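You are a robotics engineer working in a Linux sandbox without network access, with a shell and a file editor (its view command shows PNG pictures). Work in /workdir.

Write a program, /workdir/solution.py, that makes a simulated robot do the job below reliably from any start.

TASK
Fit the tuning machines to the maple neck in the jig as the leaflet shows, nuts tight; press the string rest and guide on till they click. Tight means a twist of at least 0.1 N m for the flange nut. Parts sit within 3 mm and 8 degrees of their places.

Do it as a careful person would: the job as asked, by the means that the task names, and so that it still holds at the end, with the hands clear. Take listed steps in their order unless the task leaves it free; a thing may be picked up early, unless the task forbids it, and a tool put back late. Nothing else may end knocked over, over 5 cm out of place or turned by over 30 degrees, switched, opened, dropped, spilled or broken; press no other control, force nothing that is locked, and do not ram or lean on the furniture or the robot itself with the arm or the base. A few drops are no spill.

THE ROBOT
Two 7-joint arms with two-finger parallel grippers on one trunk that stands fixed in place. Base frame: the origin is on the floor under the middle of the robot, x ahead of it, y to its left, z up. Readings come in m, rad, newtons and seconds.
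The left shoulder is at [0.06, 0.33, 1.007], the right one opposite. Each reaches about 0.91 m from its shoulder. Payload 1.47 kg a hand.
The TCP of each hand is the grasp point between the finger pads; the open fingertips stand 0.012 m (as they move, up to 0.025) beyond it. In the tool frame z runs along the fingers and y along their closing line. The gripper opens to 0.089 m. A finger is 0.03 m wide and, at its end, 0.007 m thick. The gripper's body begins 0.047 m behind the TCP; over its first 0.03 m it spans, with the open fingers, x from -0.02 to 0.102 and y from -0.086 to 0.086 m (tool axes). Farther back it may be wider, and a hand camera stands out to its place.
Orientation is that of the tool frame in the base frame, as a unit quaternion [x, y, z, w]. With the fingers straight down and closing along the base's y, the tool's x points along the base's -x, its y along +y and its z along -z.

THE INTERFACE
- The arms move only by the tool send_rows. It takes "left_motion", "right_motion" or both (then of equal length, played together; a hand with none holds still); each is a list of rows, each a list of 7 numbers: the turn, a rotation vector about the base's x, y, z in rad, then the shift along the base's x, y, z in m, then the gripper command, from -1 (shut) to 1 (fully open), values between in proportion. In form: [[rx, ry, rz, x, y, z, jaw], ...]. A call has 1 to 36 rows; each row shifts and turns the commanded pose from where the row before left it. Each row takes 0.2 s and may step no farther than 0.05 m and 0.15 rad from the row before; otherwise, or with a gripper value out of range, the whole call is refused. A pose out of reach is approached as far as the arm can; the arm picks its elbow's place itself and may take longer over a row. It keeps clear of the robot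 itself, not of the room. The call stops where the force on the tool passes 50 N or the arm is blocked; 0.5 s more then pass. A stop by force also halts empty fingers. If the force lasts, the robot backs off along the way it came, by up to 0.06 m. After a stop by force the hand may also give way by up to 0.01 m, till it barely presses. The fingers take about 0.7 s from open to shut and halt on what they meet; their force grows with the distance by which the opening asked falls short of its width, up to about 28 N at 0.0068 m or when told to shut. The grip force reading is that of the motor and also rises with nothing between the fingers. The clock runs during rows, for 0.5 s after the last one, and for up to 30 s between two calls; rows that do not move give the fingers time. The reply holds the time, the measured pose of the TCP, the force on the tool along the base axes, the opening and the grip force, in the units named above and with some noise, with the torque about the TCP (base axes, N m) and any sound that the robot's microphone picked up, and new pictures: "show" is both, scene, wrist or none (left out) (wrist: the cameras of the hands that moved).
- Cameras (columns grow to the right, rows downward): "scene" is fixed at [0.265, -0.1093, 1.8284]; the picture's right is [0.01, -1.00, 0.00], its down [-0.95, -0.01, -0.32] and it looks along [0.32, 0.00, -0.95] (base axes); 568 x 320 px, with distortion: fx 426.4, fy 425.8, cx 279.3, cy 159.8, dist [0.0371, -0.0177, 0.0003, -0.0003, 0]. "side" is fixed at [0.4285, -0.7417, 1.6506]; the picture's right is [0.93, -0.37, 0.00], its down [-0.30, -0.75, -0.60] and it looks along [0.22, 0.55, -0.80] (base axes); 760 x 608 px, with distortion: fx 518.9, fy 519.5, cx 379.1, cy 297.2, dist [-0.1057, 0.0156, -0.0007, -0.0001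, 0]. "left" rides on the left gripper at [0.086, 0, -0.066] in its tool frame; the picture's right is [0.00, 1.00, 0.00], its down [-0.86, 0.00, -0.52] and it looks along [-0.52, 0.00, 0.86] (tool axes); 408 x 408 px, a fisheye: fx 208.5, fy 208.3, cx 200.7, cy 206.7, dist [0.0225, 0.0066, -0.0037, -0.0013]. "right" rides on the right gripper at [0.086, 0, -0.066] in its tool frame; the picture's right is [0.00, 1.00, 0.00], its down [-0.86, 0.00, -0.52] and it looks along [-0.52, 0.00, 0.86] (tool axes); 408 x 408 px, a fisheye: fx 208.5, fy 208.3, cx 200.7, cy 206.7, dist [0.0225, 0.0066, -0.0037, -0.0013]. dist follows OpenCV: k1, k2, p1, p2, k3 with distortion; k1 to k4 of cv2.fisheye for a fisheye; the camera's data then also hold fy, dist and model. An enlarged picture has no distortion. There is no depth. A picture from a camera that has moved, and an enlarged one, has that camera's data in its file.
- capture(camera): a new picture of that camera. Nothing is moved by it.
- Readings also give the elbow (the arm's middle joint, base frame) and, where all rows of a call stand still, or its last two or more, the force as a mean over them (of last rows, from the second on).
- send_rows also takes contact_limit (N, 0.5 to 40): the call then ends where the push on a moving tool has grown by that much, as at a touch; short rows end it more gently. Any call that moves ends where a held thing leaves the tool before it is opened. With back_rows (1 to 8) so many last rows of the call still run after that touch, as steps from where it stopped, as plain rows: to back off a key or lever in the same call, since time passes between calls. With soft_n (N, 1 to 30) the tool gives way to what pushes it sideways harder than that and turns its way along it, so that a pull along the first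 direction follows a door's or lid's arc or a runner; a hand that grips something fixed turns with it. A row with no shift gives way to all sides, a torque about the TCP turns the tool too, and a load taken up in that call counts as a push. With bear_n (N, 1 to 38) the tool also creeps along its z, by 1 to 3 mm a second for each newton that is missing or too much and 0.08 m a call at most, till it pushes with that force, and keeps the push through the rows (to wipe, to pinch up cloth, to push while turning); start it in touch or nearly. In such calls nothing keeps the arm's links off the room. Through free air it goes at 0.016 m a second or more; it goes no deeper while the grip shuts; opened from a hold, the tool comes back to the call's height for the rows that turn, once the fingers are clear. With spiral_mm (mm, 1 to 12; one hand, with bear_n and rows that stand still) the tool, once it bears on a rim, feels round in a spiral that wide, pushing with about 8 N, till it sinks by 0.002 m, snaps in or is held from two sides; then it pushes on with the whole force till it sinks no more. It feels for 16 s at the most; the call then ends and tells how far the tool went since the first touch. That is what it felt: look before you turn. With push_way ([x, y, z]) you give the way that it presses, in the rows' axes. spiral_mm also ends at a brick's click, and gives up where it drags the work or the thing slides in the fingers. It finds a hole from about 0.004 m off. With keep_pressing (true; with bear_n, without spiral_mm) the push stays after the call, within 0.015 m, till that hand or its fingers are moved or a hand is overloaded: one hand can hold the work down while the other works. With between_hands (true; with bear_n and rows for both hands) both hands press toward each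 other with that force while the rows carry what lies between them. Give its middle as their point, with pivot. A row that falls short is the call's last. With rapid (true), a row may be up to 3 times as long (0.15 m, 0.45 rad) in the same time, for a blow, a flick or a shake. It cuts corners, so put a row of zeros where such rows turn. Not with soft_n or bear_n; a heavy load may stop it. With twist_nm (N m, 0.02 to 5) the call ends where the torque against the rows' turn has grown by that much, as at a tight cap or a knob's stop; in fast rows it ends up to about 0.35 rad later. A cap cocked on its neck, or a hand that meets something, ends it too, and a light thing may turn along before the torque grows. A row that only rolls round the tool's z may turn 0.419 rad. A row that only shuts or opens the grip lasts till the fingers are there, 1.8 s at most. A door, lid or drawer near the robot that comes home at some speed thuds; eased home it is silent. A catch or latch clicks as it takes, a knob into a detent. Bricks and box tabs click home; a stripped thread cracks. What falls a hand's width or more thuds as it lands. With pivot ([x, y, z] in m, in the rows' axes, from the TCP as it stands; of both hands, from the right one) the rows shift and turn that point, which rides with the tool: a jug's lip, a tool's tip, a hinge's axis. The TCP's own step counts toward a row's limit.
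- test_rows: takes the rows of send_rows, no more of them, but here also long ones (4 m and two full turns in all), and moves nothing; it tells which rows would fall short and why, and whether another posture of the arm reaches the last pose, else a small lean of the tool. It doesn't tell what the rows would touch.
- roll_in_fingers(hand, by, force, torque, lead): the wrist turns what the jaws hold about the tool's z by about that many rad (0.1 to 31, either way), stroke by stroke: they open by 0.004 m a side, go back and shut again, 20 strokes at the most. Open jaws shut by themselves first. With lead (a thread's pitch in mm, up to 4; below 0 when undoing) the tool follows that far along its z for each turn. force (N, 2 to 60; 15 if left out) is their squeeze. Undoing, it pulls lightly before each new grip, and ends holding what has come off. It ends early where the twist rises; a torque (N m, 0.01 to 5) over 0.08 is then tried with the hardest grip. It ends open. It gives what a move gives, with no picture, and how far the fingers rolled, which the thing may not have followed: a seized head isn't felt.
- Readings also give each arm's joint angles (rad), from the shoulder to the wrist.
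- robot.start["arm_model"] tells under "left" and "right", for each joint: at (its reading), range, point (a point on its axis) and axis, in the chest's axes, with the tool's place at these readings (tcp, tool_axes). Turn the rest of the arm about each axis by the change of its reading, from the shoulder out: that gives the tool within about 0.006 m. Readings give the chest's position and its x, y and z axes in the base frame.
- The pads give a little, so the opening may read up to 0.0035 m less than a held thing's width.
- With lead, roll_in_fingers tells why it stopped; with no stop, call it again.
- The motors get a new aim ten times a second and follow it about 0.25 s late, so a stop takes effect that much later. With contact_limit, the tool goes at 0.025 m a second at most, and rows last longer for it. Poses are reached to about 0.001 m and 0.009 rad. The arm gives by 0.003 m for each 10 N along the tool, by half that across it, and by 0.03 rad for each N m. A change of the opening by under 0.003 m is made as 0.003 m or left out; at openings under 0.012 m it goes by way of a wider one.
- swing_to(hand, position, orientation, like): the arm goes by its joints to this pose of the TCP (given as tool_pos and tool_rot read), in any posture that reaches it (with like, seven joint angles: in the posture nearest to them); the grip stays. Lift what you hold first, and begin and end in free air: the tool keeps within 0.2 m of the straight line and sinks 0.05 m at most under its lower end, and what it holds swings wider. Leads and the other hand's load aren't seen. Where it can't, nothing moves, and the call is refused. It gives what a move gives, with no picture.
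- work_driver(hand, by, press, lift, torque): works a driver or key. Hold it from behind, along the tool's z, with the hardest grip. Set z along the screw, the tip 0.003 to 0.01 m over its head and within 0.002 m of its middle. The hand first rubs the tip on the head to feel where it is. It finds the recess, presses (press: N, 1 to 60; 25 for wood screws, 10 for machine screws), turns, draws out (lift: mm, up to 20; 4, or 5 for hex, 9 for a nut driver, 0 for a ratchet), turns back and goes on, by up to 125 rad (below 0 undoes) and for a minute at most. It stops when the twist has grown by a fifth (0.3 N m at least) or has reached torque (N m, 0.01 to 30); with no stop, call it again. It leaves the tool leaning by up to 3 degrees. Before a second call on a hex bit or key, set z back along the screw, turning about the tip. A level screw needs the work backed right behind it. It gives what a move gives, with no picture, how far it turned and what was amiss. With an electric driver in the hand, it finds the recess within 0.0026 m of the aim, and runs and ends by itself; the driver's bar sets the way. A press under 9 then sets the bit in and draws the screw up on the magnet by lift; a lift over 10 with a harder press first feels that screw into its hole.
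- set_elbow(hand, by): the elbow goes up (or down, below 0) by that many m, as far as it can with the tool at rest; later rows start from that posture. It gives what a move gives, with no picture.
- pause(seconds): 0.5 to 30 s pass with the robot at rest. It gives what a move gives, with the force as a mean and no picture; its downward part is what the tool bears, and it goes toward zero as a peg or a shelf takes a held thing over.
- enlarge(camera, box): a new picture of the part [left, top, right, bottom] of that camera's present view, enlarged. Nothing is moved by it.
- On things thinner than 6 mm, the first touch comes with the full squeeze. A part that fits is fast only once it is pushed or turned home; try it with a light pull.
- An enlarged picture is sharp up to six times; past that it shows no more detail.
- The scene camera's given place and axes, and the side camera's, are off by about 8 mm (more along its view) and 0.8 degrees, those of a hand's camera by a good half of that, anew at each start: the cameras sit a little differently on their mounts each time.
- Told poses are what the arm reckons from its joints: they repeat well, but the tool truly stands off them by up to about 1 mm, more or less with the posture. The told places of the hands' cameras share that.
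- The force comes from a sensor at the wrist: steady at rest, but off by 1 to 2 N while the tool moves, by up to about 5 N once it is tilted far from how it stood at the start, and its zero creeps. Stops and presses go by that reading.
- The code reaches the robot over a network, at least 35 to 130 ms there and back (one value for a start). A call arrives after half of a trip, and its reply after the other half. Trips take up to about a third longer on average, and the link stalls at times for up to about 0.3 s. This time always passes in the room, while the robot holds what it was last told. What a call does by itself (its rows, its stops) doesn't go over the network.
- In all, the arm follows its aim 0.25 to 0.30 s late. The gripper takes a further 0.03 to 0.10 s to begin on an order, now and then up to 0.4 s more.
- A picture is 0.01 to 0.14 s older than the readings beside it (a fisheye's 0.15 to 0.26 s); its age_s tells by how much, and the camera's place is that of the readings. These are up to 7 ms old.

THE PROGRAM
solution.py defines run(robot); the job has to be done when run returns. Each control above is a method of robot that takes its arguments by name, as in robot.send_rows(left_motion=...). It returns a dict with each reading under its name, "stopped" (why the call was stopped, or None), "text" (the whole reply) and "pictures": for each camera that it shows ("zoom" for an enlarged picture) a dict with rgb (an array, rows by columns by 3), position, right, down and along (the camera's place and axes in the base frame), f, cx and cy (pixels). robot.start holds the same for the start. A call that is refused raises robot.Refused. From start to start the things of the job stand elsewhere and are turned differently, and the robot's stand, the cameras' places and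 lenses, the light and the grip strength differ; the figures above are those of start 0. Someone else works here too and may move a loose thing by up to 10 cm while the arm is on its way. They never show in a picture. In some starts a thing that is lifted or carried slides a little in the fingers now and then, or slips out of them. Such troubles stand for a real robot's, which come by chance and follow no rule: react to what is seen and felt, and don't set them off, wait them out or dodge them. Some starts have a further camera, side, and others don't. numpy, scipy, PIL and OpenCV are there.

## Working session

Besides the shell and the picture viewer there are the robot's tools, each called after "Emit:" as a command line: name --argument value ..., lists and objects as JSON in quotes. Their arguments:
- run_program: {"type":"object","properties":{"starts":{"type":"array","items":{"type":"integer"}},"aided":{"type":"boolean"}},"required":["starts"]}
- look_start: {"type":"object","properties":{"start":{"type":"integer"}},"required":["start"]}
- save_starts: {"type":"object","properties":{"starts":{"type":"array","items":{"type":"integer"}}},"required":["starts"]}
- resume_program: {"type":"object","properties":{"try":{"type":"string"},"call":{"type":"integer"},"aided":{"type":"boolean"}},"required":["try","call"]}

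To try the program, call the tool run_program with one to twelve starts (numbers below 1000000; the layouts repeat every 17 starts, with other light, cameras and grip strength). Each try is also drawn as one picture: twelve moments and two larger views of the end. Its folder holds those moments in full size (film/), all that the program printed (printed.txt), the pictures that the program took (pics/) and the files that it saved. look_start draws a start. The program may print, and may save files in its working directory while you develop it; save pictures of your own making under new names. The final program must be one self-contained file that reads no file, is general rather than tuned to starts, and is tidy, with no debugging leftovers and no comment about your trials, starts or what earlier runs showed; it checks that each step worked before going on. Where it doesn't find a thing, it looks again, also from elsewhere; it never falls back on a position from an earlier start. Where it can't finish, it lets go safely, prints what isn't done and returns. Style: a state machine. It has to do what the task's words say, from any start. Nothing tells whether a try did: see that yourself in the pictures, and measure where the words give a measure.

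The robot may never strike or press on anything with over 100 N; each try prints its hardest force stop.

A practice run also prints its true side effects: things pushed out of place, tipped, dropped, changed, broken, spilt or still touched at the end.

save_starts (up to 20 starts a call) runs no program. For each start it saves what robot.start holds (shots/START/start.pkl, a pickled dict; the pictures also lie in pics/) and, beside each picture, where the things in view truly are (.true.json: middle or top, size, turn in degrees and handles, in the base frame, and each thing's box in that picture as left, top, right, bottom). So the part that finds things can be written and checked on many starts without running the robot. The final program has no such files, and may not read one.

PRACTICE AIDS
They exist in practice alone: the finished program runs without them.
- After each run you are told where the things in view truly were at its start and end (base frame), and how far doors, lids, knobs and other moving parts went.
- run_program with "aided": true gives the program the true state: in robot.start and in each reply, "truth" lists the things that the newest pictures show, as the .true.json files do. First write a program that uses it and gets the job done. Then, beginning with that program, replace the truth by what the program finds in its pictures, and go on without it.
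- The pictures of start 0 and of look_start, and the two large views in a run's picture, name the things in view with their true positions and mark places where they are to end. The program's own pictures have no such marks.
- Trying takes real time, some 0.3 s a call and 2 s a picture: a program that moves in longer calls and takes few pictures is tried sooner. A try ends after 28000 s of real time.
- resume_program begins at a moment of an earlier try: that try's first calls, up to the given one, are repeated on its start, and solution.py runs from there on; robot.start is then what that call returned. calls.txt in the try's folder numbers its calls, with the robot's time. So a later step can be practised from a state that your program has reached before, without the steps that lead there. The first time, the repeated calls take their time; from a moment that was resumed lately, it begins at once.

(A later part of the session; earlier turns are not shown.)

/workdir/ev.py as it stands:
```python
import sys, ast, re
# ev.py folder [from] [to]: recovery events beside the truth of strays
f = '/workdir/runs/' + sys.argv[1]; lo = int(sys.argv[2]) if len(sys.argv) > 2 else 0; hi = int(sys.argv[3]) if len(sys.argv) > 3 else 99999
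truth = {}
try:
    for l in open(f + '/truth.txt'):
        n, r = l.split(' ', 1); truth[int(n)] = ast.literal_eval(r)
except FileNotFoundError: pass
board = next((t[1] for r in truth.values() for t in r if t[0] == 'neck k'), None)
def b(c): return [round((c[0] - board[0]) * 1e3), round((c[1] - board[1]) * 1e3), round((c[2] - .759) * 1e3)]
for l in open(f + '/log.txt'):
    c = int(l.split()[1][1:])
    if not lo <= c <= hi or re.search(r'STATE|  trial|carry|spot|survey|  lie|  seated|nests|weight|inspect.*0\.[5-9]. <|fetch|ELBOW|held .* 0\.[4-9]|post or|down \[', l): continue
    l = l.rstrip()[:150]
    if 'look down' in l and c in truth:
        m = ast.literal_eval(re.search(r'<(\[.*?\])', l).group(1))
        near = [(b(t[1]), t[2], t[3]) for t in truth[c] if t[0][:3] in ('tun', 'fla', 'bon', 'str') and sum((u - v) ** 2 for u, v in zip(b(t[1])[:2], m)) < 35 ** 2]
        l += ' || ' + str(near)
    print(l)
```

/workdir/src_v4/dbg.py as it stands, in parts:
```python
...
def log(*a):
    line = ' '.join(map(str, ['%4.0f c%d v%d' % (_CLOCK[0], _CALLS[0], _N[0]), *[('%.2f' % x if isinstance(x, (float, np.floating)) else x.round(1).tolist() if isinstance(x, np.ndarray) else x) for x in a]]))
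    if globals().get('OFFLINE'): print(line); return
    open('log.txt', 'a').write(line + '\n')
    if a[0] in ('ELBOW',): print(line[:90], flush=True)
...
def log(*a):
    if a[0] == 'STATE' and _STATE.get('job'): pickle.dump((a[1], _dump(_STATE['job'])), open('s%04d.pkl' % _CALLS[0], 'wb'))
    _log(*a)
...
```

Emit:
run_program --starts '[118,119,120,121,122,123,124,125,128,130,132,134]' --aided true

```text
start 118: the program ran to its end; ended at 1974 s after 1025 calls; force stops 0; side effects: none; picture: runs/041_start118/film.png
truly, at the start (base frame, m): tuning machine middle [0.665, 0.385, 0.781], turned 13.0 degrees; tuning machine middle [0.65, 0.333, 0.781], turned -93.0 degrees; tuning machine middle [0.652, 0.24, 0.781], turned -87.0 degrees; tuning machine middle [0.582, 0.354, 0.781], turned -94.0 degrees; tuning machine middle [0.582, 0.289, 0.781], turned -81.0 degrees; tuning machine middle [0.582, 0.217, 0.781], turned -96.0 degrees; maple neck middle [0.487, -0.173, 0.784], turned -90.0 degrees; flange nut middle [0.477, 0.416, 0.763], turned 103.0 degrees; flange nut middle [0.513, 0.344, 0.763], turned -73.0 degrees; flange nut middle [0.471, 0.313, 0.763], turned 84.0 degrees; flange nut middle [0.521, 0.26, 0.763], turned 33.0 degrees; flange nut middle [0.518, 0.384, 0.763], turned 161.0 degrees; flange nut middle [0.467, 0.278, 0.763], turned -5.0 degrees; bone string rest middle [0.49, 0.188, 0.765], turned -90.0 degrees; string guide middle [0.551, 0.168, 0.765], turned 154.0 degrees; neck kit board middle [0.565, -0.04, 0.76], turned -90.0 degrees
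truly, at the end (base frame, m): tuning machine middle [0.581, 0.06, 0.796], turned 91.0 degrees; tuning machine middle [0.659, 0.099, 0.796], turned -90.0 degrees; tuning machine middle [0.659, 0.02, 0.796], turned -90.0 degrees; tuning machine middle [0.581, 0.019, 0.796], turned 90.0 degrees; tuning machine middle [0.581, 0.099, 0.796], turned 90.0 degrees; tuning machine middle [0.659, 0.06, 0.796], turned -90.0 degrees; maple neck middle [0.621, -0.174, 0.799], turned -90.0 degrees; flange nut middle [0.596, 0.019, 0.81], turned 2.0 degrees; flange nut middle [0.644, 0.099, 0.81], turned -165.0 degrees; flange nut middle [0.644, 0.02, 0.81], turned 60.0 degrees; flange nut middle [0.627, 0.203, 0.767], turned -93.0 degrees; flange nut middle [0.563, 0.205, 0.767], turned 96.0 degrees; flange nut middle [0.644, 0.06, 0.81], turned -30.0 degrees; bone string rest middle [0.49, 0.188, 0.765], turned -90.0 degrees; string guide middle [0.551, 0.168, 0.765], turned 154.0 degrees; label cassette middle [0.77, 0.32, 0.774], turned -90.0 degrees
set_nut: dropped the nut
set_nut: dropped the nut
set_nut: dropped the nut
take_nut: the nut is not where it seemed to be
take_nut: no nut is to be seen
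take_nut: the nut is not where it seemed to be
take_nut: the nut is not where it seemed to be
take_nut: no nut is to be seen
take_nut: the nut is not where it seemed to be
take_nut: the nut is not where it seemed to be
take_nut: no nut is to be seen
ended at recover 1974

start 119: the program ran to its end; ended at 1987 s after 1078 calls; force stops 0; side effects: neck nut0 is still touched; picture: runs/041_start119/film.png
truly, at the start (base frame, m): tuning machine middle [0.752, 0.276, 0.781], turned -84.0 degrees; tuning machine middle [0.752, 0.205, 0.781], turned -98.0 degrees; tuning machine middle [0.752, 0.139, 0.781], turned -87.0 degrees; tuning machine middle [0.669, 0.271, 0.781], turned -165.0 degrees; tuning machine middle [0.682, 0.189, 0.781], turned -81.0 degrees; tuning machine middle [0.666, 0.127, 0.781], turned 145.0 degrees; maple neck middle [0.587, -0.273, 0.784], turned -90.0 degrees; flange nut middle [0.613, 0.29, 0.763], turned -90.0 degrees; flange nut middle [0.613, 0.244, 0.763], turned -73.0 degrees; flange nut middle [0.613, 0.198, 0.763], turned -56.0 degrees; flange nut middle [0.567, 0.27, 0.763], turned -39.0 degrees; flange nut middle [0.554, 0.227, 0.763], turned 79.0 degrees; flange nut middle [0.587, 0.153, 0.763], turned -38.0 degrees; bone string rest middle [0.531, 0.172, 0.762], turned 152.0 degrees; string guide middle [0.596, 0.111, 0.765], turned -173.0 degrees; neck kit board middle [0.665, -0.14, 0.76], turned -90.0 degrees
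truly, at the end (base frame, m): tuning machine middle [0.681, 0.0, 0.796], turned 90.0 degrees; tuning machine middle [0.759, -0.08, 0.796], turned -90.0 degrees; tuning machine middle [0.759, -0.041, 0.796], turned -91.0 degrees; tuning machine middle [0.681, -0.041, 0.796], turned 91.0 degrees; tuning machine middle [0.759, 0.0, 0.796], turned -90.0 degrees; tuning machine middle [0.681, -0.081, 0.796], turned 90.0 degrees; maple neck middle [0.72, -0.274, 0.799], turned -90.0 degrees; flange nut middle [0.688, 0.087, 0.764], turned 48.0 degrees; flange nut middle [0.725, -0.008, 0.808], turned -172.0 degrees; flange nut middle [0.693, 0.102, 0.763], turned -131.0 degrees; flange nut middle [0.744, -0.08, 0.81], turned -45.0 degrees; flange nut middle [0.744, -0.04, 0.81], turned -165.0 degrees; flange nut middle [0.696, -0.081, 0.81], turned -30.0 degrees; bone string rest middle [0.531, 0.172, 0.762], turned 151.0 degrees; string guide middle [0.596, 0.111, 0.765], turned -173.0 degrees; pencil middle [0.89, 0.099, 0.753], turned -90.0 degrees
seat_tuner: the tuner has shifted in the fingers
seat_tuner: the tuner does not go into its nest
set_nut: the nut has slipped out of the fingers
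take_nut: the nut is not between the fingers
set_nut: dropped the nut
set_nut: dropped the nut
set_nut: dropped the nut
take_nut: the nut cannot be got at
take_nut: the nut is not where it seemed to be
take_nut: the nut is not where it seemed to be
take_nut: the nut is not where it seemed to be
take_nut: something is in the way of the left hand
take_nut: something is in the way of the left hand
ended at recover 1987

start 120: the program crashed; ended at 724 s after 338 calls; force stops 0; side effects: none; picture: runs/041_start120/film.png
truly, at the start (base frame, m): tuning machine middle [0.412, 0.19, 0.781], turned -19.0 degrees; tuning machine middle [0.561, 0.222, 0.781], turned 150.0 degrees; tuning machine middle [0.564, 0.291, 0.781], turned -6.0 degrees; tuning machine middle [0.482, 0.254, 0.781], turned -94.0 degrees; tuning machine middle [0.479, 0.215, 0.781], turned 87.0 degrees; tuning machine middle [0.488, 0.092, 0.781], turned 27.0 degrees; maple neck middle [0.387, -0.273, 0.784], turned -90.0 degrees; flange nut middle [0.514, 0.328, 0.758], turned 52.0 degrees; flange nut middle [0.5, 0.157, 0.763], turned -139.0 degrees; flange nut middle [0.42, 0.14, 0.763], turned 13.0 degrees; flange nut middle [0.4, 0.283, 0.763], turned 82.0 degrees; flange nut middle [0.351, 0.245, 0.763], turned -124.0 degrees; flange nut middle [0.343, 0.181, 0.763], turned 176.0 degrees; bone string rest middle [0.333, 0.129, 0.762], turned 174.0 degrees; string guide middle [0.387, 0.132, 0.765], turned -90.0 degrees; neck kit board middle [0.465, -0.14, 0.76], turned -90.0 degrees
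truly, at the end (base frame, m): tuning machine middle [0.559, -0.04, 0.796], turned -90.0 degrees; tuning machine middle [0.481, -0.04, 0.796], turned 90.0 degrees; tuning machine middle [0.559, 0.0, 0.796], turned -90.0 degrees; tuning machine middle [0.559, -0.081, 0.796], turned -91.0 degrees; tuning machine middle [0.481, -0.08, 0.796], turned 90.0 degrees; tuning machine middle [0.481, -0.001, 0.796], turned 91.0 degrees; maple neck middle [0.52, -0.273, 0.799], turned -90.0 degrees; flange nut middle [0.514, 0.328, 0.758], turned 53.0 degrees; flange nut middle [0.544, -0.08, 0.81], turned -135.0 degrees; flange nut middle [0.536, -0.025, 0.804], turned -1.0 degrees; flange nut middle [0.4, 0.283, 0.763], turned 82.0 degrees; flange nut middle [0.351, 0.245, 0.763], turned -124.0 degrees; flange nut middle [0.343, 0.181, 0.763], turned 176.0 degrees; bone string rest middle [0.333, 0.129, 0.762], turned 174.0 degrees; string guide middle [0.387, 0.132, 0.765], turned -90.0 degrees; postal scale tare key middle [0.745, 0.352, 0.776], slid to -0.0 (shut 0.0, open 0.003)
truly, parts that move: postal scale tare key slides from 0 (shut) to 3 (open) mm: -0 at the start, -0 to -0 on the way, -0 at the end
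set_nut: dropped the nut
Traceback (most recent call last):
  File "solution.py", line 2300, in run
    try: _run(robot)
         ~~~~^^^^^^^
  File "solution.py", line 2246, in run
    job.run(job.find_work)
    ~~~~~~~^^^^^^^^^^^^^^^
  File "solution.py", line 2128, in run
    state = state()
  File "solution.py", line 1865, in take_nut
    part, holds = self.pick_out(NUTS), NUTS.holds(range(30, 360, 60), offsets=(-7, 7))
                  ~~~~~~~~~~~~~^^^^^^
  File "solution.py", line 1296, in pick_out
    found = self.hunt(kind, survey) if self.missing(kind) > 0 else None
            ~~~~~~~~~^^^^^^^^^^^^^^
  File "solution.py", line 1284, in hunt
    seen = self.make_out(kind, spot)
  File "solution.py", line 1238, in make_out
    seen = self.look_down(kind, spot)
  File "solution.py", line 1224, in look_down
    views = self.look_round(kind, spot)
  File "solution.py", line 1216, in look_round
    views.append(arm.look(spot, kind.radius + SEARCH_RADIUS + 5 * MM))
                 ~~~~~~~~^^^^^^^^^^^^^^^^^^^^^^^^^^^^^^^^^^^^^^^^^^^^
  File "solution.py", line 1019, in look
    data = self.robot.enlarge(camera=self.side, box=[x - half, y - half, x + half, y + half])['pictures']['zoom']
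           ~~~~~~~~~~~~~~~~~~^^^^^^^^^^^^^^^^^^^^^^^^^^^^^^^^^^^^^^^^^^^^^^^^^^^^^^^^^^^^^^^^
  File "solution.py", line 2198, in call
    if 'truth' in r and r.get('pictures'): open('truth.txt', 'a').write('%d %s\n' % (_CALLS[0], [(t['name'][:6], t['centre'], t['yaw'], t['tilt']) for t in r['truth']]))
                                                                                                                              ~^^^^^^^
KeyError: 'yaw'

start 121: the program ran to its end; ended at 1956 s after 1017 calls; force stops 0; side effects: none; picture: runs/041_start121/film.png
truly, at the start (base frame, m): tuning machine middle [0.552, 0.377, 0.781], turned -84.0 degrees; tuning machine middle [0.553, 0.326, 0.781], turned 3.0 degrees; tuning machine middle [0.552, 0.24, 0.781], turned -87.0 degrees; tuning machine middle [0.478, 0.361, 0.781], turned 22.0 degrees; tuning machine middle [0.491, 0.257, 0.781], turned 23.0 degrees; tuning machine middle [0.508, 0.185, 0.781], turned 108.0 degrees; maple neck middle [0.387, -0.173, 0.784], turned -90.0 degrees; flange nut middle [0.363, 0.414, 0.763], turned -3.0 degrees; flange nut middle [0.413, 0.344, 0.763], turned -73.0 degrees; flange nut middle [0.413, 0.298, 0.763], turned -56.0 degrees; flange nut middle [0.367, 0.37, 0.763], turned -39.0 degrees; flange nut middle [0.367, 0.324, 0.763], turned -22.0 degrees; flange nut middle [0.348, 0.265, 0.763], turned -25.0 degrees; bone string rest middle [0.417, 0.225, 0.762], turned 36.0 degrees; string guide middle [0.555, 0.19, 0.765], turned 4.0 degrees; neck kit board middle [0.465, -0.04, 0.76], turned -90.0 degrees
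truly, at the end (base frame, m): tuning machine middle [0.482, 0.06, 0.796], turned 90.0 degrees; tuning machine middle [0.482, 0.1, 0.796], turned 90.0 degrees; tuning machine middle [0.559, 0.02, 0.796], turned -90.0 degrees; tuning machine middle [0.559, 0.06, 0.796], turned -90.0 degrees; tuning machine middle [0.56, 0.1, 0.796], turned -90.0 degrees; tuning machine middle [0.481, 0.02, 0.796], turned 90.0 degrees; maple neck middle [0.521, -0.173, 0.799], turned -90.0 degrees; flange nut middle [0.497, 0.06, 0.81], turned -120.0 degrees; flange nut middle [0.496, 0.02, 0.81], turned -121.0 degrees; flange nut middle [0.544, 0.06, 0.81], turned -120.0 degrees; flange nut middle [0.526, 0.222, 0.767], turned 11.0 degrees; flange nut middle [0.545, 0.1, 0.81], turned -60.0 degrees; flange nut middle [0.544, 0.019, 0.81], turned -61.0 degrees; bone string rest middle [0.417, 0.225, 0.762], turned -9.0 degrees; string guide middle [0.555, 0.19, 0.765], turned 4.0 degrees; label cassette middle [0.67, 0.32, 0.774], turned -90.0 degrees
set_nut: dropped the nut
set_nut: dropped the nut
set_nut: dropped the nut
take_nut: the nut is not where it seemed to be
take_nut: no nut is to be seen
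take_nut: the nut is not where it seemed to be
take_nut: no nut is to be seen
take_nut: the nut is not where it seemed to be
take_nut: no nut is to be seen
take_nut: the nut is not where it seemed to be
take_nut: no nut is to be seen
take_nut: the nut is not where it seemed to be
take_nut: no nut is to be seen
take_nut: the nut is not where it seemed to be
take_nut: no nut is to be seen
ended at recover 1955

start 122: the program ran to its end; ended at 1973 s after 954 calls; force stops 0; side effects: none; picture: runs/041_start122/film.png
truly, at the start (base frame, m): tuning machine middle [0.683, 0.275, 0.781], turned -156.0 degrees; tuning machine middle [0.628, 0.206, 0.781], turned -101.0 degrees; tuning machine middle [0.652, 0.14, 0.781], turned -87.0 degrees; tuning machine middle [0.535, 0.274, 0.781], turned -98.0 degrees; tuning machine middle [0.574, 0.182, 0.781], turned -168.0 degrees; tuning machine middle [0.543, 0.11, 0.781], turned -159.0 degrees; maple neck middle [0.487, -0.273, 0.784], turned -90.0 degrees; flange nut middle [0.598, 0.306, 0.763], turned 44.0 degrees; flange nut middle [0.448, 0.171, 0.763], turned 134.0 degrees; flange nut middle [0.529, 0.205, 0.763], turned -112.0 degrees; flange nut middle [0.607, 0.252, 0.763], turned 169.0 degrees; flange nut middle [0.483, 0.272, 0.763], turned -143.0 degrees; flange nut middle [0.515, 0.158, 0.763], turned -173.0 degrees; bone string rest middle [0.462, 0.08, 0.762], turned 58.0 degrees; string guide middle [0.679, 0.071, 0.765], turned 130.0 degrees; neck kit board middle [0.565, -0.14, 0.76], turned -90.0 degrees
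truly, at the end (base frame, m): tuning machine middle [0.581, -0.04, 0.796], turned 90.0 degrees; tuning machine middle [0.659, -0.04, 0.796], turned -90.0 degrees; tuning machine middle [0.659, -0.08, 0.796], turned -90.0 degrees; tuning machine middle [0.581, 0.0, 0.796], turned 90.0 degrees; tuning machine middle [0.581, -0.081, 0.796], turned 90.0 degrees; tuning machine middle [0.659, 0.0, 0.796], turned -90.0 degrees; maple neck middle [0.621, -0.273, 0.799], turned -90.0 degrees; flange nut middle [0.596, -0.081, 0.81], turned 0.0 degrees; flange nut middle [0.644, -0.04, 0.81], turned 121.0 degrees; flange nut middle [0.619, 0.008, 0.804], turned -90.0 degrees; flange nut middle [0.625, 0.084, 0.763], turned 115.0 degrees; flange nut middle [0.644, -0.08, 0.81], turned -150.0 degrees; flange nut middle [0.644, 0.0, 0.81], turned 1.0 degrees; bone string rest middle [0.462, 0.08, 0.762], turned 51.0 degrees; string guide middle [0.679, 0.071, 0.765], turned 130.0 degrees; pencil middle [0.79, 0.075, 0.753], turned -90.0 degrees
set_nut: dropped the nut
set_nut: dropped the nut
set_nut: dropped the nut
ended at take_nut 1973

start 123: the program ran to its end; ended at 1949 s after 1011 calls; force stops 1, the hardest at 50 N; side effects: none; picture: runs/041_start123/film.png
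truly, at the start (base frame, m): tuning machine middle [0.552, 0.326, 0.781], turned -84.0 degrees; tuning machine middle [0.552, 0.255, 0.781], turned -98.0 degrees; tuning machine middle [0.567, 0.192, 0.781], turned 122.0 degrees; tuning machine middle [0.486, 0.314, 0.781], turned 115.0 degrees; tuning machine middle [0.482, 0.239, 0.781], turned -81.0 degrees; tuning machine middle [0.448, 0.179, 0.781], turned 31.0 degrees; maple neck middle [0.387, -0.223, 0.784], turned -90.0 degrees; flange nut middle [0.331, 0.35, 0.763], turned 151.0 degrees; flange nut middle [0.413, 0.294, 0.763], turned -73.0 degrees; flange nut middle [0.413, 0.248, 0.763], turned -56.0 degrees; flange nut middle [0.357, 0.314, 0.763], turned 54.0 degrees; flange nut middle [0.367, 0.274, 0.763], turned -22.0 degrees; flange nut middle [0.367, 0.228, 0.763], turned -5.0 degrees; bone string rest middle [0.352, 0.125, 0.762], turned 9.0 degrees; string guide middle [0.505, 0.184, 0.765], turned 20.0 degrees; neck kit board middle [0.465, -0.09, 0.76], turned -90.0 degrees
truly, at the end (base frame, m): tuning machine middle [0.559, 0.05, 0.796], turned -90.0 degrees; tuning machine middle [0.559, -0.03, 0.796], turned -90.0 degrees; tuning machine middle [0.481, -0.03, 0.796], turned 90.0 degrees; tuning machine middle [0.481, 0.01, 0.796], turned 90.0 degrees; tuning machine middle [0.559, 0.01, 0.796], turned -90.0 degrees; tuning machine middle [0.481, 0.05, 0.796], turned 90.0 degrees; maple neck middle [0.52, -0.223, 0.799], turned -90.0 degrees; flange nut middle [0.496, -0.03, 0.81], turned 71.0 degrees; flange nut middle [0.489, -0.014, 0.804], turned -131.0 degrees; flange nut middle [0.544, -0.03, 0.81], turned -59.0 degrees; flange nut middle [0.546, 0.155, 0.767], turned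 -34.0 degrees; flange nut middle [0.544, 0.01, 0.81], turned -60.0 degrees; flange nut middle [0.507, 0.135, 0.767], turned 86.0 degrees; bone string rest middle [0.352, 0.125, 0.762], turned 7.0 degrees; string guide middle [0.505, 0.184, 0.765], turned 20.0 degrees; pencil middle [0.69, 0.149, 0.753], turned -90.0 degrees
set_nut: dropped the nut
set_nut: dropped the nut
set_nut: dropped the nut
1006 c482 v148 ELBOW [0.2949, 0.4671, 1.1279]
1010 c483 v148 ELBOW [0.3041, 0.4669, 1.1099]
1012 c484 v148 ELBOW [0.3029, 0.467, 1.1099]
1014 c485 v148 ELBOW [0.278, 0.4611, 1.162]
take_nut: the nut is not where it seemed to be
take_nut: the nut is not where it seemed to be
take_nut: no nut is to be seen
take_nut: the nut is not where it seemed to be
take_nut: the nut is not where it seemed to be
take_nut: no nut is to be seen
take_nut: the nut is not where it seemed to be
take_nut: the nut is not where it seemed to be
take_nut: no nut is to be seen
take_nut: the nut is not where it seemed to be
ended at recover 1949

start 124: the program crashed; ended at 768 s after 374 calls; force stops 0; side effects: none; picture: runs/041_start124/film.png
truly, at the start (base frame, m): tuning machine middle [0.602, 0.327, 0.781], turned -84.0 degrees; tuning machine middle [0.605, 0.273, 0.781], turned 175.0 degrees; tuning machine middle [0.602, 0.19, 0.781], turned -87.0 degrees; tuning machine middle [0.532, 0.304, 0.781], turned -94.0 degrees; tuning machine middle [0.528, 0.235, 0.781], turned 35.0 degrees; tuning machine middle [0.513, 0.143, 0.781], turned 45.0 degrees; maple neck middle [0.437, -0.223, 0.784], turned -90.0 degrees; flange nut middle [0.463, 0.34, 0.763], turned -90.0 degrees; flange nut middle [0.463, 0.294, 0.763], turned -73.0 degrees; flange nut middle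 [0.468, 0.215, 0.763], turned -177.0 degrees; flange nut middle [0.417, 0.32, 0.763], turned -39.0 degrees; flange nut middle [0.417, 0.274, 0.763], turned -22.0 degrees; flange nut middle [0.417, 0.228, 0.763], turned -5.0 degrees; bone string rest middle [0.396, 0.128, 0.762], turned -174.0 degrees; string guide middle [0.437, 0.182, 0.765], turned -90.0 degrees; neck kit board middle [0.515, -0.09, 0.76], turned -90.0 degrees
truly, at the end (base frame, m): tuning machine middle [0.609, 0.05, 0.796], turned -90.0 degrees; tuning machine middle [0.531, -0.031, 0.796], turned 91.0 degrees; tuning machine middle [0.609, -0.03, 0.796], turned -90.0 degrees; tuning machine middle [0.609, 0.01, 0.796], turned -91.0 degrees; tuning machine middle [0.531, 0.01, 0.796], turned 90.0 degrees; tuning machine middle [0.531, 0.049, 0.796], turned 91.0 degrees; maple neck middle [0.571, -0.223, 0.799], turned -90.0 degrees; flange nut middle [0.594, 0.01, 0.81], turned -119.0 degrees; flange nut middle [0.463, 0.294, 0.763], turned -73.0 degrees; flange nut middle [0.537, -0.019, 0.804], turned -68.0 degrees; flange nut middle [0.594, -0.03, 0.81], turned -60.0 degrees; flange nut middle [0.417, 0.274, 0.763], turned -22.0 degrees; flange nut middle [0.417, 0.228, 0.763], turned -5.0 degrees; bone string rest middle [0.396, 0.128, 0.762], turned -172.0 degrees; string guide middle [0.437, 0.182, 0.765], turned -90.0 degrees; postal scale tare key middle [0.794, 0.402, 0.776], slid to -0.0 (shut 0.0, open 0.003)
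truly, parts that move: postal scale tare key slides from 0 (shut) to 3 (open) mm: -0 at the start, -0 to -0 on the way, -0 at the end
take_nut: the nut is not between the fingers
set_nut: dropped the nut
Traceback (most recent call last):
  File "solution.py", line 2300, in run
    try: _run(robot)
         ~~~~^^^^^^^
  File "solution.py", line 2246, in run
    job.run(job.find_work)
    ~~~~~~~^^^^^^^^^^^^^^^
  File "solution.py", line 2128, in run
    state = state()
  File "solution.py", line 1865, in take_nut
    part, holds = self.pick_out(NUTS), NUTS.holds(range(30, 360, 60), offsets=(-7, 7))
                  ~~~~~~~~~~~~~^^^^^^
  File "solution.py", line 1296, in pick_out
    found = self.hunt(kind, survey) if self.missing(kind) > 0 else None
            ~~~~~~~~~^^^^^^^^^^^^^^
  File "solution.py", line 1284, in hunt
    seen = self.make_out(kind, spot)
  File "solution.py", line 1238, in make_out
    seen = self.look_down(kind, spot)
  File "solution.py", line 1224, in look_down
    views = self.look_round(kind, spot)
  File "solution.py", line 1216, in look_round
    views.append(arm.look(spot, kind.radius + SEARCH_RADIUS + 5 * MM))
                 ~~~~~~~~^^^^^^^^^^^^^^^^^^^^^^^^^^^^^^^^^^^^^^^^^^^^
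  File "solution.py", line 1019, in look
    data = self.robot.enlarge(camera=self.side, box=[x - half, y - half, x + half, y + half])['pictures']['zoom']
           ~~~~~~~~~~~~~~~~~~^^^^^^^^^^^^^^^^^^^^^^^^^^^^^^^^^^^^^^^^^^^^^^^^^^^^^^^^^^^^^^^^
  File "solution.py", line 2198, in call
    if 'truth' in r and r.get('pictures'): open('truth.txt', 'a').write('%d %s\n' % (_CALLS[0], [(t['name'][:6], t['centre'], t['yaw'], t['tilt']) for t in r['truth']]))
                                                                                                                              ~^^^^^^^
KeyError: 'yaw'

start 125: the program ran to its end; ended at 1956 s after 1016 calls; force stops 0; side effects: none; picture: runs/041_start125/film.png
truly, at the start (base frame, m): tuning machine middle [0.735, 0.366, 0.781], turned -35.0 degrees; tuning machine middle [0.704, 0.304, 0.781], turned -48.0 degrees; tuning machine middle [0.732, 0.253, 0.781], turned -88.0 degrees; tuning machine middle [0.632, 0.354, 0.781], turned -94.0 degrees; tuning machine middle [0.622, 0.281, 0.781], turned 30.0 degrees; tuning machine middle [0.734, 0.182, 0.781], turned -80.0 degrees; maple neck middle [0.537, -0.173, 0.784], turned -90.0 degrees; flange nut middle [0.473, 0.282, 0.759], turned 43.0 degrees; flange nut middle [0.563, 0.344, 0.763], turned -73.0 degrees; flange nut middle [0.569, 0.26, 0.763], turned -30.0 degrees; flange nut middle [0.517, 0.37, 0.763], turned -39.0 degrees; flange nut middle [0.517, 0.324, 0.763], turned -22.0 degrees; flange nut middle [0.517, 0.242, 0.763], turned -35.0 degrees; bone string rest middle [0.54, 0.188, 0.765], turned -90.0 degrees; string guide middle [0.653, 0.219, 0.765], turned 74.0 degrees; neck kit board middle [0.615, -0.04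, 0.76], turned -90.0 degrees
truly, at the end (base frame, m): tuning machine middle [0.632, 0.1, 0.796], turned 90.0 degrees; tuning machine middle [0.709, 0.02, 0.796], turned -90.0 degrees; tuning machine middle [0.709, 0.1, 0.796], turned -90.0 degrees; tuning machine middle [0.71, 0.06, 0.796], turned -90.0 degrees; tuning machine middle [0.632, 0.02, 0.796], turned 90.0 degrees; tuning machine middle [0.631, 0.06, 0.796], turned 90.0 degrees; maple neck middle [0.671, -0.172, 0.799], turned -90.0 degrees; flange nut middle [0.646, 0.06, 0.81], turned 60.0 degrees; flange nut middle [0.647, 0.02, 0.81], turned -118.0 degrees; flange nut middle [0.694, 0.02, 0.81], turned -30.0 degrees; flange nut middle [0.618, 0.079, 0.782], turned 51.0 degrees; flange nut middle [0.694, 0.1, 0.81], turned -30.0 degrees; flange nut middle [0.695, 0.06, 0.81], turned -60.0 degrees; bone string rest middle [0.54, 0.188, 0.765], turned -90.0 degrees; string guide middle [0.653, 0.219, 0.765], turned 74.0 degrees; label cassette middle [0.82, 0.32, 0.774], turned -90.0 degrees
set_nut: dropped the nut
set_nut: dropped the nut
set_nut: dropped the nut
take_nut: no nut is to be seen
take_nut: no nut is to be seen
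take_nut: no nut is to be seen
take_nut: no nut is to be seen
take_nut: no nut is to be seen
take_nut: no nut is to be seen
ended at recover 1956

start 128: the program ran to its end; ended at 1913 s after 1005 calls; force stops 0; side effects: none; picture: runs/041_start128/film.png
truly, at the start (base frame, m): tuning machine middle [0.689, 0.322, 0.781], turned -8.0 degrees; tuning machine middle [0.725, 0.255, 0.781], turned -56.0 degrees; tuning machine middle [0.702, 0.189, 0.781], turned -87.0 degrees; tuning machine middle [0.632, 0.304, 0.781], turned -94.0 degrees; tuning machine middle [0.626, 0.242, 0.781], turned 10.0 degrees; tuning machine middle [0.758, 0.136, 0.781], turned -76.0 degrees; maple neck middle [0.537, -0.223, 0.784], turned -90.0 degrees; flange nut middle [0.474, 0.298, 0.759], turned -86.0 degrees; flange nut middle [0.551, 0.322, 0.763], turned -101.0 degrees; flange nut middle [0.563, 0.248, 0.763], turned -56.0 degrees; flange nut middle [0.587, 0.199, 0.763], turned 62.0 degrees; flange nut middle [0.517, 0.274, 0.763], turned -22.0 degrees; flange nut middle [0.5, 0.195, 0.763], turned 28.0 degrees; bone string rest middle [0.54, 0.138, 0.765], turned -90.0 degrees; string guide middle [0.632, 0.116, 0.765], turned -63.0 degrees; neck kit board middle [0.615, -0.09, 0.76], turned -90.0 degrees
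truly, at the end (base frame, m): tuning machine middle [0.631, -0.03, 0.796], turned 90.0 degrees; tuning machine middle [0.709, 0.009, 0.796], turned -90.0 degrees; tuning machine middle [0.709, -0.031, 0.796], turned -93.0 degrees; tuning machine middle [0.709, 0.05, 0.796], turned -90.0 degrees; tuning machine middle [0.631, 0.01, 0.796], turned 90.0 degrees; tuning machine middle [0.631, 0.05, 0.796], turned 90.0 degrees; maple neck middle [0.671, -0.223, 0.799], turned -90.0 degrees; flange nut middle [0.646, 0.01, 0.81], turned -121.0 degrees; flange nut middle [0.694, -0.03, 0.804], turned -106.0 degrees; flange nut middle [0.646, -0.03, 0.81], turned 0.0 degrees; flange nut middle [0.694, 0.05, 0.81], turned -149.0 degrees; flange nut middle [0.694, 0.009, 0.81], turned -30.0 degrees; flange nut middle [0.646, 0.05, 0.81], turned 59.0 degrees; bone string rest middle [0.671, -0.088, 0.812], turned -90.0 degrees; string guide middle [0.653, 0.023, 0.806], turned 109.0 degrees; label cassette middle [0.82, 0.27, 0.774], turned -90.0 degrees
set_nut: dropped the nut
take_nut: the nut is not between the fingers
set_nut: dropped the nut
set_nut: dropped the nut
adjust_rest: dropped the string rest
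take_guide: the string guide is not where it seemed to be
set_guide: dropped the string guide
take_guide: the string guide is not where it seemed to be
take_guide: no string guide is to be seen
take_guide: the string guide is not where it seemed to be
take_guide: no string guide is to be seen
take_guide: the string guide is not where it seemed to be
take_guide: the string guide is not where it seemed to be
ended at recover 1913

start 130: the program ran to its end; ended at 1950 s after 1029 calls; force stops 1, the hardest at 50 N; side effects: none; picture: runs/041_start130/film.png
truly, at the start (base frame, m): tuning machine middle [0.652, 0.326, 0.781], turned -84.0 degrees; tuning machine middle [0.665, 0.271, 0.781], turned -171.0 degrees; tuning machine middle [0.652, 0.19, 0.781], turned -87.0 degrees; tuning machine middle [0.596, 0.328, 0.781], turned 1.0 degrees; tuning machine middle [0.553, 0.299, 0.781], turned -12.0 degrees; tuning machine middle [0.582, 0.167, 0.781], turned -96.0 degrees; maple neck middle [0.487, -0.223, 0.784], turned -90.0 degrees; flange nut middle [0.71, 0.337, 0.754], turned 169.0 degrees; flange nut middle [0.599, 0.258, 0.763], turned 171.0 degrees; flange nut middle [0.513, 0.248, 0.763], turned -56.0 degrees; flange nut middle [0.467, 0.32, 0.763], turned -39.0 degrees; flange nut middle [0.467, 0.274, 0.763], turned -22.0 degrees; flange nut middle [0.498, 0.212, 0.763], turned 175.0 degrees; bone string rest middle [0.453, 0.146, 0.762], turned 1.0 degrees; string guide middle [0.65, 0.128, 0.765], turned -120.0 degrees; neck kit board middle [0.565, -0.09, 0.76], turned -90.0 degrees
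truly, at the end (base frame, m): tuning machine middle [0.582, 0.05, 0.796], turned 90.0 degrees; tuning machine middle [0.582, -0.031, 0.796], turned 90.0 degrees; tuning machine middle [0.66, -0.03, 0.796], turned -90.0 degrees; tuning machine middle [0.582, 0.01, 0.796], turned 90.0 degrees; tuning machine middle [0.66, 0.05, 0.796], turned -90.0 degrees; tuning machine middle [0.659, 0.009, 0.796], turned -90.0 degrees; maple neck middle [0.621, -0.223, 0.799], turned -90.0 degrees; flange nut middle [0.719, 0.321, 0.754], turned 169.0 degrees; flange nut middle [0.597, -0.031, 0.81], turned 120.0 degrees; flange nut middle [0.645, -0.03, 0.81], turned -61.0 degrees; flange nut middle [0.644, 0.009, 0.81], turned -30.0 degrees; flange nut middle [0.645, 0.05, 0.81], turned -30.0 degrees; flange nut middle [0.599, 0.034, 0.804], turned -133.0 degrees; bone string rest middle [0.453, 0.146, 0.762], turned 0.0 degrees; string guide middle [0.65, 0.128, 0.765], turned -120.0 degrees; label cassette middle [0.77, 0.268, 0.774], turned -89.0 degrees
set_nut: dropped the nut
take_nut: something is in the way of the left hand
set_nut: dropped the nut
set_nut: dropped the nut
take_nut: something is in the way of the left hand
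take_nut: something is in the way of the left hand
take_nut: something is in the way of the left hand
1496 c764 v261 ELBOW [0.2978, 0.4162, 1.1639]
1500 c766 v262 ELBOW [0.2978, 0.4162, 1.1639]
take_nut: something is in the way of the left hand
take_nut: something is in the way of the left hand
1693 c881 v310 ELBOW [0.3159, 0.4168, 1.1321]
take_nut: something is in the way of the left hand
1768 c924 v328 ELBOW [0.2939, 0.4339, 1.1589]
take_nut: something is in the way of the left hand
1900 c1002 v361 ELBOW [0.311, 0.44, 1.1229]
1942 c1026 v371 ELBOW [0.3071, 0.4211, 1.1461]
1945 c1027 v371 ELBOW [0.3098, 0.4211, 1.1399]
ended at take_nut 1950

start 132: the program crashed; ended at 1252 s after 624 calls; force stops 0; side effects: pressed on wall door office with the arm or base; picture: runs/041_start132/film.png
truly, at the start (base frame, m): tuning machine middle [0.62, 0.269, 0.781], turned 119.0 degrees; tuning machine middle [0.602, 0.205, 0.781], turned -98.0 degrees; tuning machine middle [0.598, 0.155, 0.781], turned 69.0 degrees; tuning machine middle [0.541, 0.266, 0.781], turned 171.0 degrees; tuning machine middle [0.468, 0.156, 0.781], turned 82.0 degrees; tuning machine middle [0.532, 0.117, 0.781], turned -96.0 degrees; maple neck middle [0.437, -0.273, 0.784], turned -90.0 degrees; flange nut middle [0.37, 0.269, 0.754], turned 151.0 degrees; flange nut middle [0.478, 0.275, 0.763], turned -61.0 degrees; flange nut middle [0.48, 0.218, 0.763], turned 86.0 degrees; flange nut middle [0.518, 0.179, 0.763], turned -28.0 degrees; flange nut middle [0.417, 0.224, 0.763], turned -22.0 degrees; flange nut middle [0.421, 0.273, 0.763], turned -118.0 degrees; bone string rest middle [0.531, 0.076, 0.762], turned 52.0 degrees; string guide middle [0.486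, 0.096, 0.765], turned 132.0 degrees; parcel middle [0.692, 0.42, 0.785], turned -90.0 degrees
truly, at the end (base frame, m): tuning machine middle [0.532, -0.04, 0.796], turned 90.0 degrees; tuning machine middle [0.609, -0.08, 0.796], turned -90.0 degrees; tuning machine middle [0.531, 0.0, 0.796], turned 91.0 degrees; tuning machine middle [0.532, -0.08, 0.796], turned 90.0 degrees; tuning machine middle [0.609, 0.0, 0.796], turned -90.0 degrees; tuning machine middle [0.609, -0.041, 0.796], turned -92.0 degrees; maple neck middle [0.571, -0.273, 0.799], turned -90.0 degrees; flange nut middle [0.37, 0.269, 0.754], turned 151.0 degrees; flange nut middle [0.536, 0.12, 0.767], turned 43.0 degrees; flange nut middle [0.594, -0.08, 0.81], turned 59.0 degrees; flange nut middle [0.594, -0.04, 0.81], turned -120.0 degrees; flange nut middle [0.547, -0.08, 0.81], turned -75.0 degrees; flange nut middle [0.604, 0.076, 0.763], turned -60.0 degrees; bone string rest middle [0.531, 0.076, 0.762], turned 46.0 degrees; string guide middle [0.486, 0.096, 0.765], turned 132.0 degrees; postal scale tare key middle [0.795, 0.352, 0.776], slid to -0.0 (shut 0.0, open 0.003)
truly, parts that move: postal scale tare key slides from 0 (shut) to 3 (open) mm: -0 at the start, -0 to -0 on the way, -0 at the end
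take_nut: the nut is not between the fingers
set_nut: dropped the nut
set_nut: dropped the nut
set_nut: dropped the nut
1020 c502 v150 ELBOW [0.2912, 0.5019, 1.0838]
1024 c503 v150 ELBOW [0.2948, 0.5037, 1.0609]
1026 c504 v150 ELBOW [0.2948, 0.5037, 1.0609]
1027 c505 v150 ELBOW [0.3, 0.4941, 1.072]
take_nut: the left arm was stopped on its way
1029 c506 v150 ELBOW [0.29, 0.4931, 1.1029]
1031 c507 v150 ELBOW [0.2359, 0.4669, 1.2039]
take_nut: the left arm was stopped on its way
1032 c508 v150 ELBOW [0.2059, 0.4331, 1.2451]
take_nut: the left arm was stopped on its way
take_nut: the nut is not where it seemed to be
Traceback (most recent call last):
  File "solution.py", line 2300, in run
    try: _run(robot)
         ~~~~^^^^^^^
  File "solution.py", line 2246, in run
    job.run(job.find_work)
    ~~~~~~~^^^^^^^^^^^^^^^
  File "solution.py", line 2128, in run
    state = state()
  File "solution.py", line 1865, in take_nut
    part, holds = self.pick_out(NUTS), NUTS.holds(range(30, 360, 60), offsets=(-7, 7))
                  ~~~~~~~~~~~~~^^^^^^
  File "solution.py", line 1296, in pick_out
    found = self.hunt(kind, survey) if self.missing(kind) > 0 else None
            ~~~~~~~~~^^^^^^^^^^^^^^
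  File "solution.py", line 1284, in hunt
    seen = self.make_out(kind, spot)
  File "solution.py", line 1238, in make_out
    seen = self.look_down(kind, spot)
  File "solution.py", line 1224, in look_down
    views = self.look_round(kind, spot)
  File "solution.py", line 1216, in look_round
    views.append(arm.look(spot, kind.radius + SEARCH_RADIUS + 5 * MM))
                 ~~~~~~~~^^^^^^^^^^^^^^^^^^^^^^^^^^^^^^^^^^^^^^^^^^^^
  File "solution.py", line 1019, in look
    data = self.robot.enlarge(camera=self.side, box=[x - half, y - half, x + half, y + half])['pictures']['zoom']
           ~~~~~~~~~~~~~~~~~~^^^^^^^^^^^^^^^^^^^^^^^^^^^^^^^^^^^^^^^^^^^^^^^^^^^^^^^^^^^^^^^^
  File "solution.py", line 2198, in call
    if 'truth' in r and r.get('pictures'): open('truth.txt', 'a').write('%d %s\n' % (_CALLS[0], [(t['name'][:6], t['centre'], t['yaw'], t['tilt']) for t in r['truth']]))
                                                                                                                              ~^^^^^^^
KeyError: 'yaw'

start 134: the program ran to its end; ended at 1985 s after 1002 calls; force stops 0; side effects: none; picture: runs/041_start134/film.png
truly, at the start (base frame, m): tuning machine middle [0.702, 0.326, 0.781], turned -84.0 degrees; tuning machine middle [0.702, 0.255, 0.781], turned -98.0 degrees; tuning machine middle [0.702, 0.189, 0.781], turned -87.0 degrees; tuning machine middle [0.632, 0.304, 0.781], turned -94.0 degrees; tuning machine middle [0.632, 0.239, 0.781], turned -81.0 degrees; tuning machine middle [0.648, 0.143, 0.781], turned -83.0 degrees; maple neck middle [0.537, -0.223, 0.784], turned -90.0 degrees; flange nut middle [0.494, 0.38, 0.754], turned -47.0 degrees; flange nut middle [0.573, 0.19, 0.763], turned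 51.0 degrees; flange nut middle [0.568, 0.279, 0.763], turned -42.0 degrees; flange nut middle [0.502, 0.216, 0.763], turned 55.0 degrees; flange nut middle [0.517, 0.274, 0.763], turned -22.0 degrees; flange nut middle [0.571, 0.243, 0.763], turned 179.0 degrees; bone string rest middle [0.729, 0.128, 0.762], turned -93.0 degrees; string guide middle [0.554, 0.11, 0.765], turned -1.0 degrees; neck kit board middle [0.615, -0.09, 0.76], turned -90.0 degrees
truly, at the end (base frame, m): tuning machine middle [0.63, 0.01, 0.796], turned 90.0 degrees; tuning machine middle [0.708, 0.01, 0.796], turned -90.0 degrees; tuning machine middle [0.708, -0.03, 0.796], turned -90.0 degrees; tuning machine middle [0.708, 0.05, 0.796], turned -90.0 degrees; tuning machine middle [0.63, -0.031, 0.796], turned 90.0 degrees; tuning machine middle [0.63, 0.049, 0.796], turned 90.0 degrees; maple neck middle [0.67, -0.224, 0.799], turned -90.0 degrees; flange nut middle [0.645, 0.01, 0.81], turned -120.0 degrees; flange nut middle [0.619, 0.115, 0.763], turned -96.0 degrees; flange nut middle [0.645, -0.031, 0.81], turned -60.0 degrees; flange nut middle [0.693, 0.05, 0.81], turned 61.0 degrees; flange nut middle [0.693, -0.03, 0.81], turned -30.0 degrees; flange nut middle [0.693, 0.01, 0.81], turned -149.0 degrees; bone string rest middle [0.729, 0.128, 0.762], turned -91.0 degrees; string guide middle [0.554, 0.11, 0.765], turned -1.0 degrees; neck kit board middle [0.615, -0.09, 0.76], turned -90.0 degrees
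seat_tuner: the tuner does not go into its nest
set_nut: dropped the nut
set_nut: dropped the nut
take_nut: the nut is not where it seemed to be
set_nut: dropped the nut
take_nut: no nut is to be seen
ended at recover 1985
```

```bash
cd /workdir; sed -i "s/\[(t\['name'\]\[:6\], t\['centre'\], t\['yaw'\], t\['tilt'\]) for t in r\['truth'\]\]/[(t['name'][:6], t['centre'], t['yaw'], t['tilt']) for t in r['truth'] if 'yaw' in t and 'centre' in t and 'tilt' in t]/" src/dbg.py; grep -c "if 'yaw' in t" src/dbg.py
cat > nuts.sh <<'E'
#!/bin/bash
# nuts.sh folder lines: recovery events from the first nut on
c=$(grep -m1 "STATE ${3:-take_nut}" runs/$1/log.txt | awk '{print substr($2,2)}')
python3 ev.py $1 $c | grep -v -E "take nut width 1[34]|dropped the|spiral|held nut 0.[6-9]" | sed -E 's/ c[0-9]+//; s/\.0\b//g; s/, /,/g' | cut -c1-${W:-150} | head -${2:-30}
E
chmod +x nuts.sh; for s in 118 122 134; do echo == $s; ./nuts.sh 041_start$s 22; done
```

```text
1
== 118
 611 v84 DROPPED nut  <[43.7,128.4,125.3] yaw 159.5 tilt 180>
 632 v91 hunt [(67,[54,145,41]),(13,[145,235,-10]),(10,[-12,11,14]),(6,[134,286,-1]),(5,[3,459,-1.
 641 v94 look down nut 0.58 <[52.2,145.6,49.5] yaw 88.6 tilt 176.2> gap -0.10 || [([52,146,45],150,180)]
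 655 v97 look down nut 0.58 <[52.3,145.7,49.7] yaw 150.1 tilt 178.7> gap 0.48 || [([52,146,45],150,180)]
 668 v100 look down nut 0.09 <[48.2,34.9,40.8] yaw 20.7 tilt 14.1> gap -2.37 || []
 676 v102 look down nut 0.20 <[40.6,-78.6,60.4] yaw -131.2 tilt 160.7> gap -1.85 || []
 690 v105 look down nut 0.21 <[143.4,208.7,1.1] yaw -6.7 tilt 115.9> gap -6.38 || []
 702 v108 look down nut 0.09 <[19.4,16.9,48.1] yaw 97.2 tilt 33.9> gap 2.19 || []
 717 v111 look down nut 0.18 <[44.2,-46.3,54.9] yaw 52.2 tilt 135.7> gap -8.40 || []
 782 v120 hunt [(90,[53,148,41]),(47,[52,146,41]),(99,[55,151,41]),(24,[5,-107,14]),(5,[-162,333,-
 795 v123 look down nut 0.22 <[38,-93.1,59.4] yaw 111.5 tilt 165.1> gap -2.49 || []
 812 v126 look down nut 0.12 <[-165.2,357.3,13.1] yaw 173.8 tilt 88> gap 13.24 || []
 826 v129 look down nut 0.24 <[146.8,211.8,3.8] yaw -70.7 tilt 97.7> gap 3.87 || []
 842 v132 look down nut 0.19 <[42.3,-79.7,59.1] yaw 62 tilt 153.2> gap -3.41 || []
 858 v135 look down nut 0.53 <[52.2,145.6,49.7] yaw -18.5 tilt 173.8> gap -0.21 || [([52,146,45],150,180)]
 871 v138 look down nut 0.53 <[52.6,145.4,48.1] yaw -7.7 tilt 163.5> gap -2.88 || [([52,146,45],150,180)]
 899 v139 DROPPED nut  <[25,240,84] yaw -180 tilt 172>
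 917 v146 hunt [(128,[-1,248,-1]),(85,[53,148,41]),(127,[-1,246,-1]),(44,[52,147,41]),(22,[66,-41,
 928 v149 look down nut 0.28 <[-2.3,243.2,4.4] yaw 149.3 tilt 30.5> gap -0.10 || [([-2,245,8],96,102)]
 943 v152 look down nut 0.20 <[69,-28.7,56.9] yaw -137.6 tilt 156.8> gap -5.62 || []
 959 v155 look down nut 0.21 <[39.7,-79.4,57.8] yaw 58.8 tilt 163.3> gap -4.20 || []
 974 v158 look down nut 0.64 <[52.2,145.6,49.4] yaw 150 tilt 178.8> gap 0.10 || [([52,146,45],150,180)]
== 122
 928 v116 DROPPED nut  <[59.4,132,125.1] yaw 179.8 tilt 172>
 950 v123 hunt [(89,[54,150,40]),(14,[12,17,15]),(62,[52,150,40]),(17,[141,348,-10]),(6,[151,286,-
 961 v126 look down nut 0.54 <[49,148.6,41] yaw 30.4 tilt 0.2> gap -0.05 || [([16,139,37],90,0),([49,149,45],-90,0)]
 975 v129 look down nut 0.52 <[49,148.6,40.6] yaw 90.5 tilt 0.4> gap -0.44 || [([16,139,37],90,0),([49,149,45],-90,0)]
 990 v132 look down nut 0.08 <[157.7,348.7,2.1] yaw 163.1 tilt 165> gap 1.27 || []
1003 v135 look down nut 0.17 <[42.4,38.1,75.8] yaw 155.3 tilt 134.8> gap 23.47 || [([16,60,37],89,0)]
1019 v138 look down nut 0.18 <[147.2,279,0.8] yaw -141.1 tilt 61.1> gap 2.02 || []
1031 v141 look down nut 0.17 <[145.3,222.1,-1.2] yaw 99.7 tilt 107.8> gap -6.82 || [([114,211,6],130,0)]
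1045 v144 look down nut 0.12 <[117.9,208.5,13.4] yaw 25.2 tilt 158.4> gap 3.26 || [([114,211,6],130,0)]
1067 v145 DROPPED nut slow <[34.9,179.6,90.1] yaw 179.8 tilt 172>
1087 v152 hunt [(87,[54,152,40]),(24,[56,24,40]),(6,[12,16,15]),(56,[51,149,40]),(95,[52,151,40]
1099 v155 look down nut 0.14 <[49.3,33.3,56.6] yaw -147.9 tilt 126.9> gap 4.40 || []
1114 v158 look down nut 0.21 <[33.8,55,54.7] yaw 41.7 tilt 150.6> gap 2.82 || [([16,60,37],89,0)]
1129 v161 look down nut 0.17 <[147.3,264.3,8.8] yaw 111.7 tilt 130.6> gap 6.84 || []
1143 v164 look down nut 0.50 <[49.1,148.6,40.8] yaw 30.1 tilt 0.5> gap -0.26 || [([16,139,37],90,0),([49,149,45],-90,0)]
1156 v167 look down nut 0.55 <[49,148.5,40.9] yaw 90.5 tilt 0.1> gap -0.15 || [([16,139,37],90,0),([49,149,45],-90,0)]
1169 v170 look down nut 0.56 <[49.2,148.5,40.9] yaw -29.6 tilt 0.6> gap -0.19 || [([16,139,37],90,0),([49,149,45],-90,0)]
1183 v173 look down nut 0.53 <[48.9,148.6,40.6] yaw 30.9 tilt 0.1> gap -0.37 || [([16,139,37],90,0),([49,149,45],-90,0)]
1245 v182 hunt [(82,[53,150,40]),(68,[52,149,40]),(25,[142,348,-10]),(18,[39,6,52]),(16,[3,187,4
1256 v185 look down nut 0.15 <[50.6,36.4,40] yaw -136.4 tilt 23.4> gap -4.53 || []
1271 v188 look down nut 0.17 <[18.9,159.9,55] yaw 104.4 tilt 80.7> gap 5.25 || [([16,139,37],90,0),([49,149,45],-90,0)]
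1288 v191 look down nut 0.10 <[175.9,330.2,10.6] yaw 64.4 tilt 161.3> gap 9.55 || []
== 134
 852 v104 DROPPED nut  <[14.2,223.7,96.3] yaw 174 tilt 172>
 879 v109 DROPPED nut  <[25,205,78.1] yaw -180 tilt 172>
 892 v114 inspect nut  0.83 0.32 <[-0.6,206.6,0] yaw 41.9 tilt 0>
 903 v117 look down nut 0.59 <[3.2,205.1,8] yaw 82.9 tilt 175> gap -0.76 || [([4,205,4],-96,180),([8,232,4],-36,0)]
 916 v120 look down nut 0.54 <[3.2,205,8.3] yaw 145.9 tilt 174.3> gap -0.49 || [([4,205,4],-96,180),([8,232,4],-36,0)]
 916 v120 TROUBLE the nut is not where it seemed to be
 938 v127 hunt [(136,[4,202,0]),(142,[4,198,0]),(4,[40,-36,52]),(3,[148,260,-9]),(2,[37,12,51]),
 944 v129 look down nut 0.17 <[40.9,-4.1,50.2] yaw 61 tilt 14.2> gap -3.98 || []
 956 v132 look down nut 0.21 <[136.2,261.3,5.6] yaw -12.2 tilt 94.5> gap -3.30 || []
 970 v135 look down nut 0.16 <[40.8,9.4,49.4] yaw 127.3 tilt 164.2> gap -12.08 || []
 982 v138 look down nut 0.57 <[3.2,204.9,8.3] yaw 86.1 tilt 174.7> gap -0.44 || [([4,205,4],-96,180),([8,232,4],-36,0)]
 996 v141 look down nut 0.59 <[3.1,205.1,8.1] yaw 84.4 tilt 175.2> gap -0.63 || [([4,205,4],-96,180),([8,232,4],-36,0)]
1022 v142 DROPPED nut slow <[59.8,127.6,93.6] yaw -180 tilt 172>
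1042 v149 hunt [(141,[4,202,0]),(62,[53,132,40]),(144,[6,200,0]),(26,[35,11,52]),(13,[52,136,40]
1052 v152 look down nut 0.69 <[56,132.8,41.3] yaw 150.9 tilt 0.6> gap 0.21 || [([56,132,45],-29,0)]
1065 v152 rescue hold <[0.1,-0.2,27.2] yaw 39.5 tilt 179.4> pitch 0 tilt 0.00
1077 v152 put down nut <[60,225,0.1] yaw 137.9 tilt 0.6> [-0.2,-0.1,0.2]
1100 v159 hunt [(143,[4,202,0]),(144,[6,200,0]),(4,[63,9,52]),(4,[141,266,-9]),(139,[4,203,0]),
1105 v161 look down nut 0.21 <[63.4,23.8,70] yaw 114.1 tilt 135.5> gap 17.71 || []
1117 v164 look down nut 0.15 <[143.3,258.1,1.7] yaw -48.4 tilt 169.2> gap -6.99 || []
1133 v167 look down nut 0.18 <[-42.5,-30,9.1] yaw -145.6 tilt 162.8> gap -0.95 || []
1142 v168 look down nut 0.25 <[232.2,281.1,20] yaw -91.2 tilt 143.7> gap 17.73 || []
```

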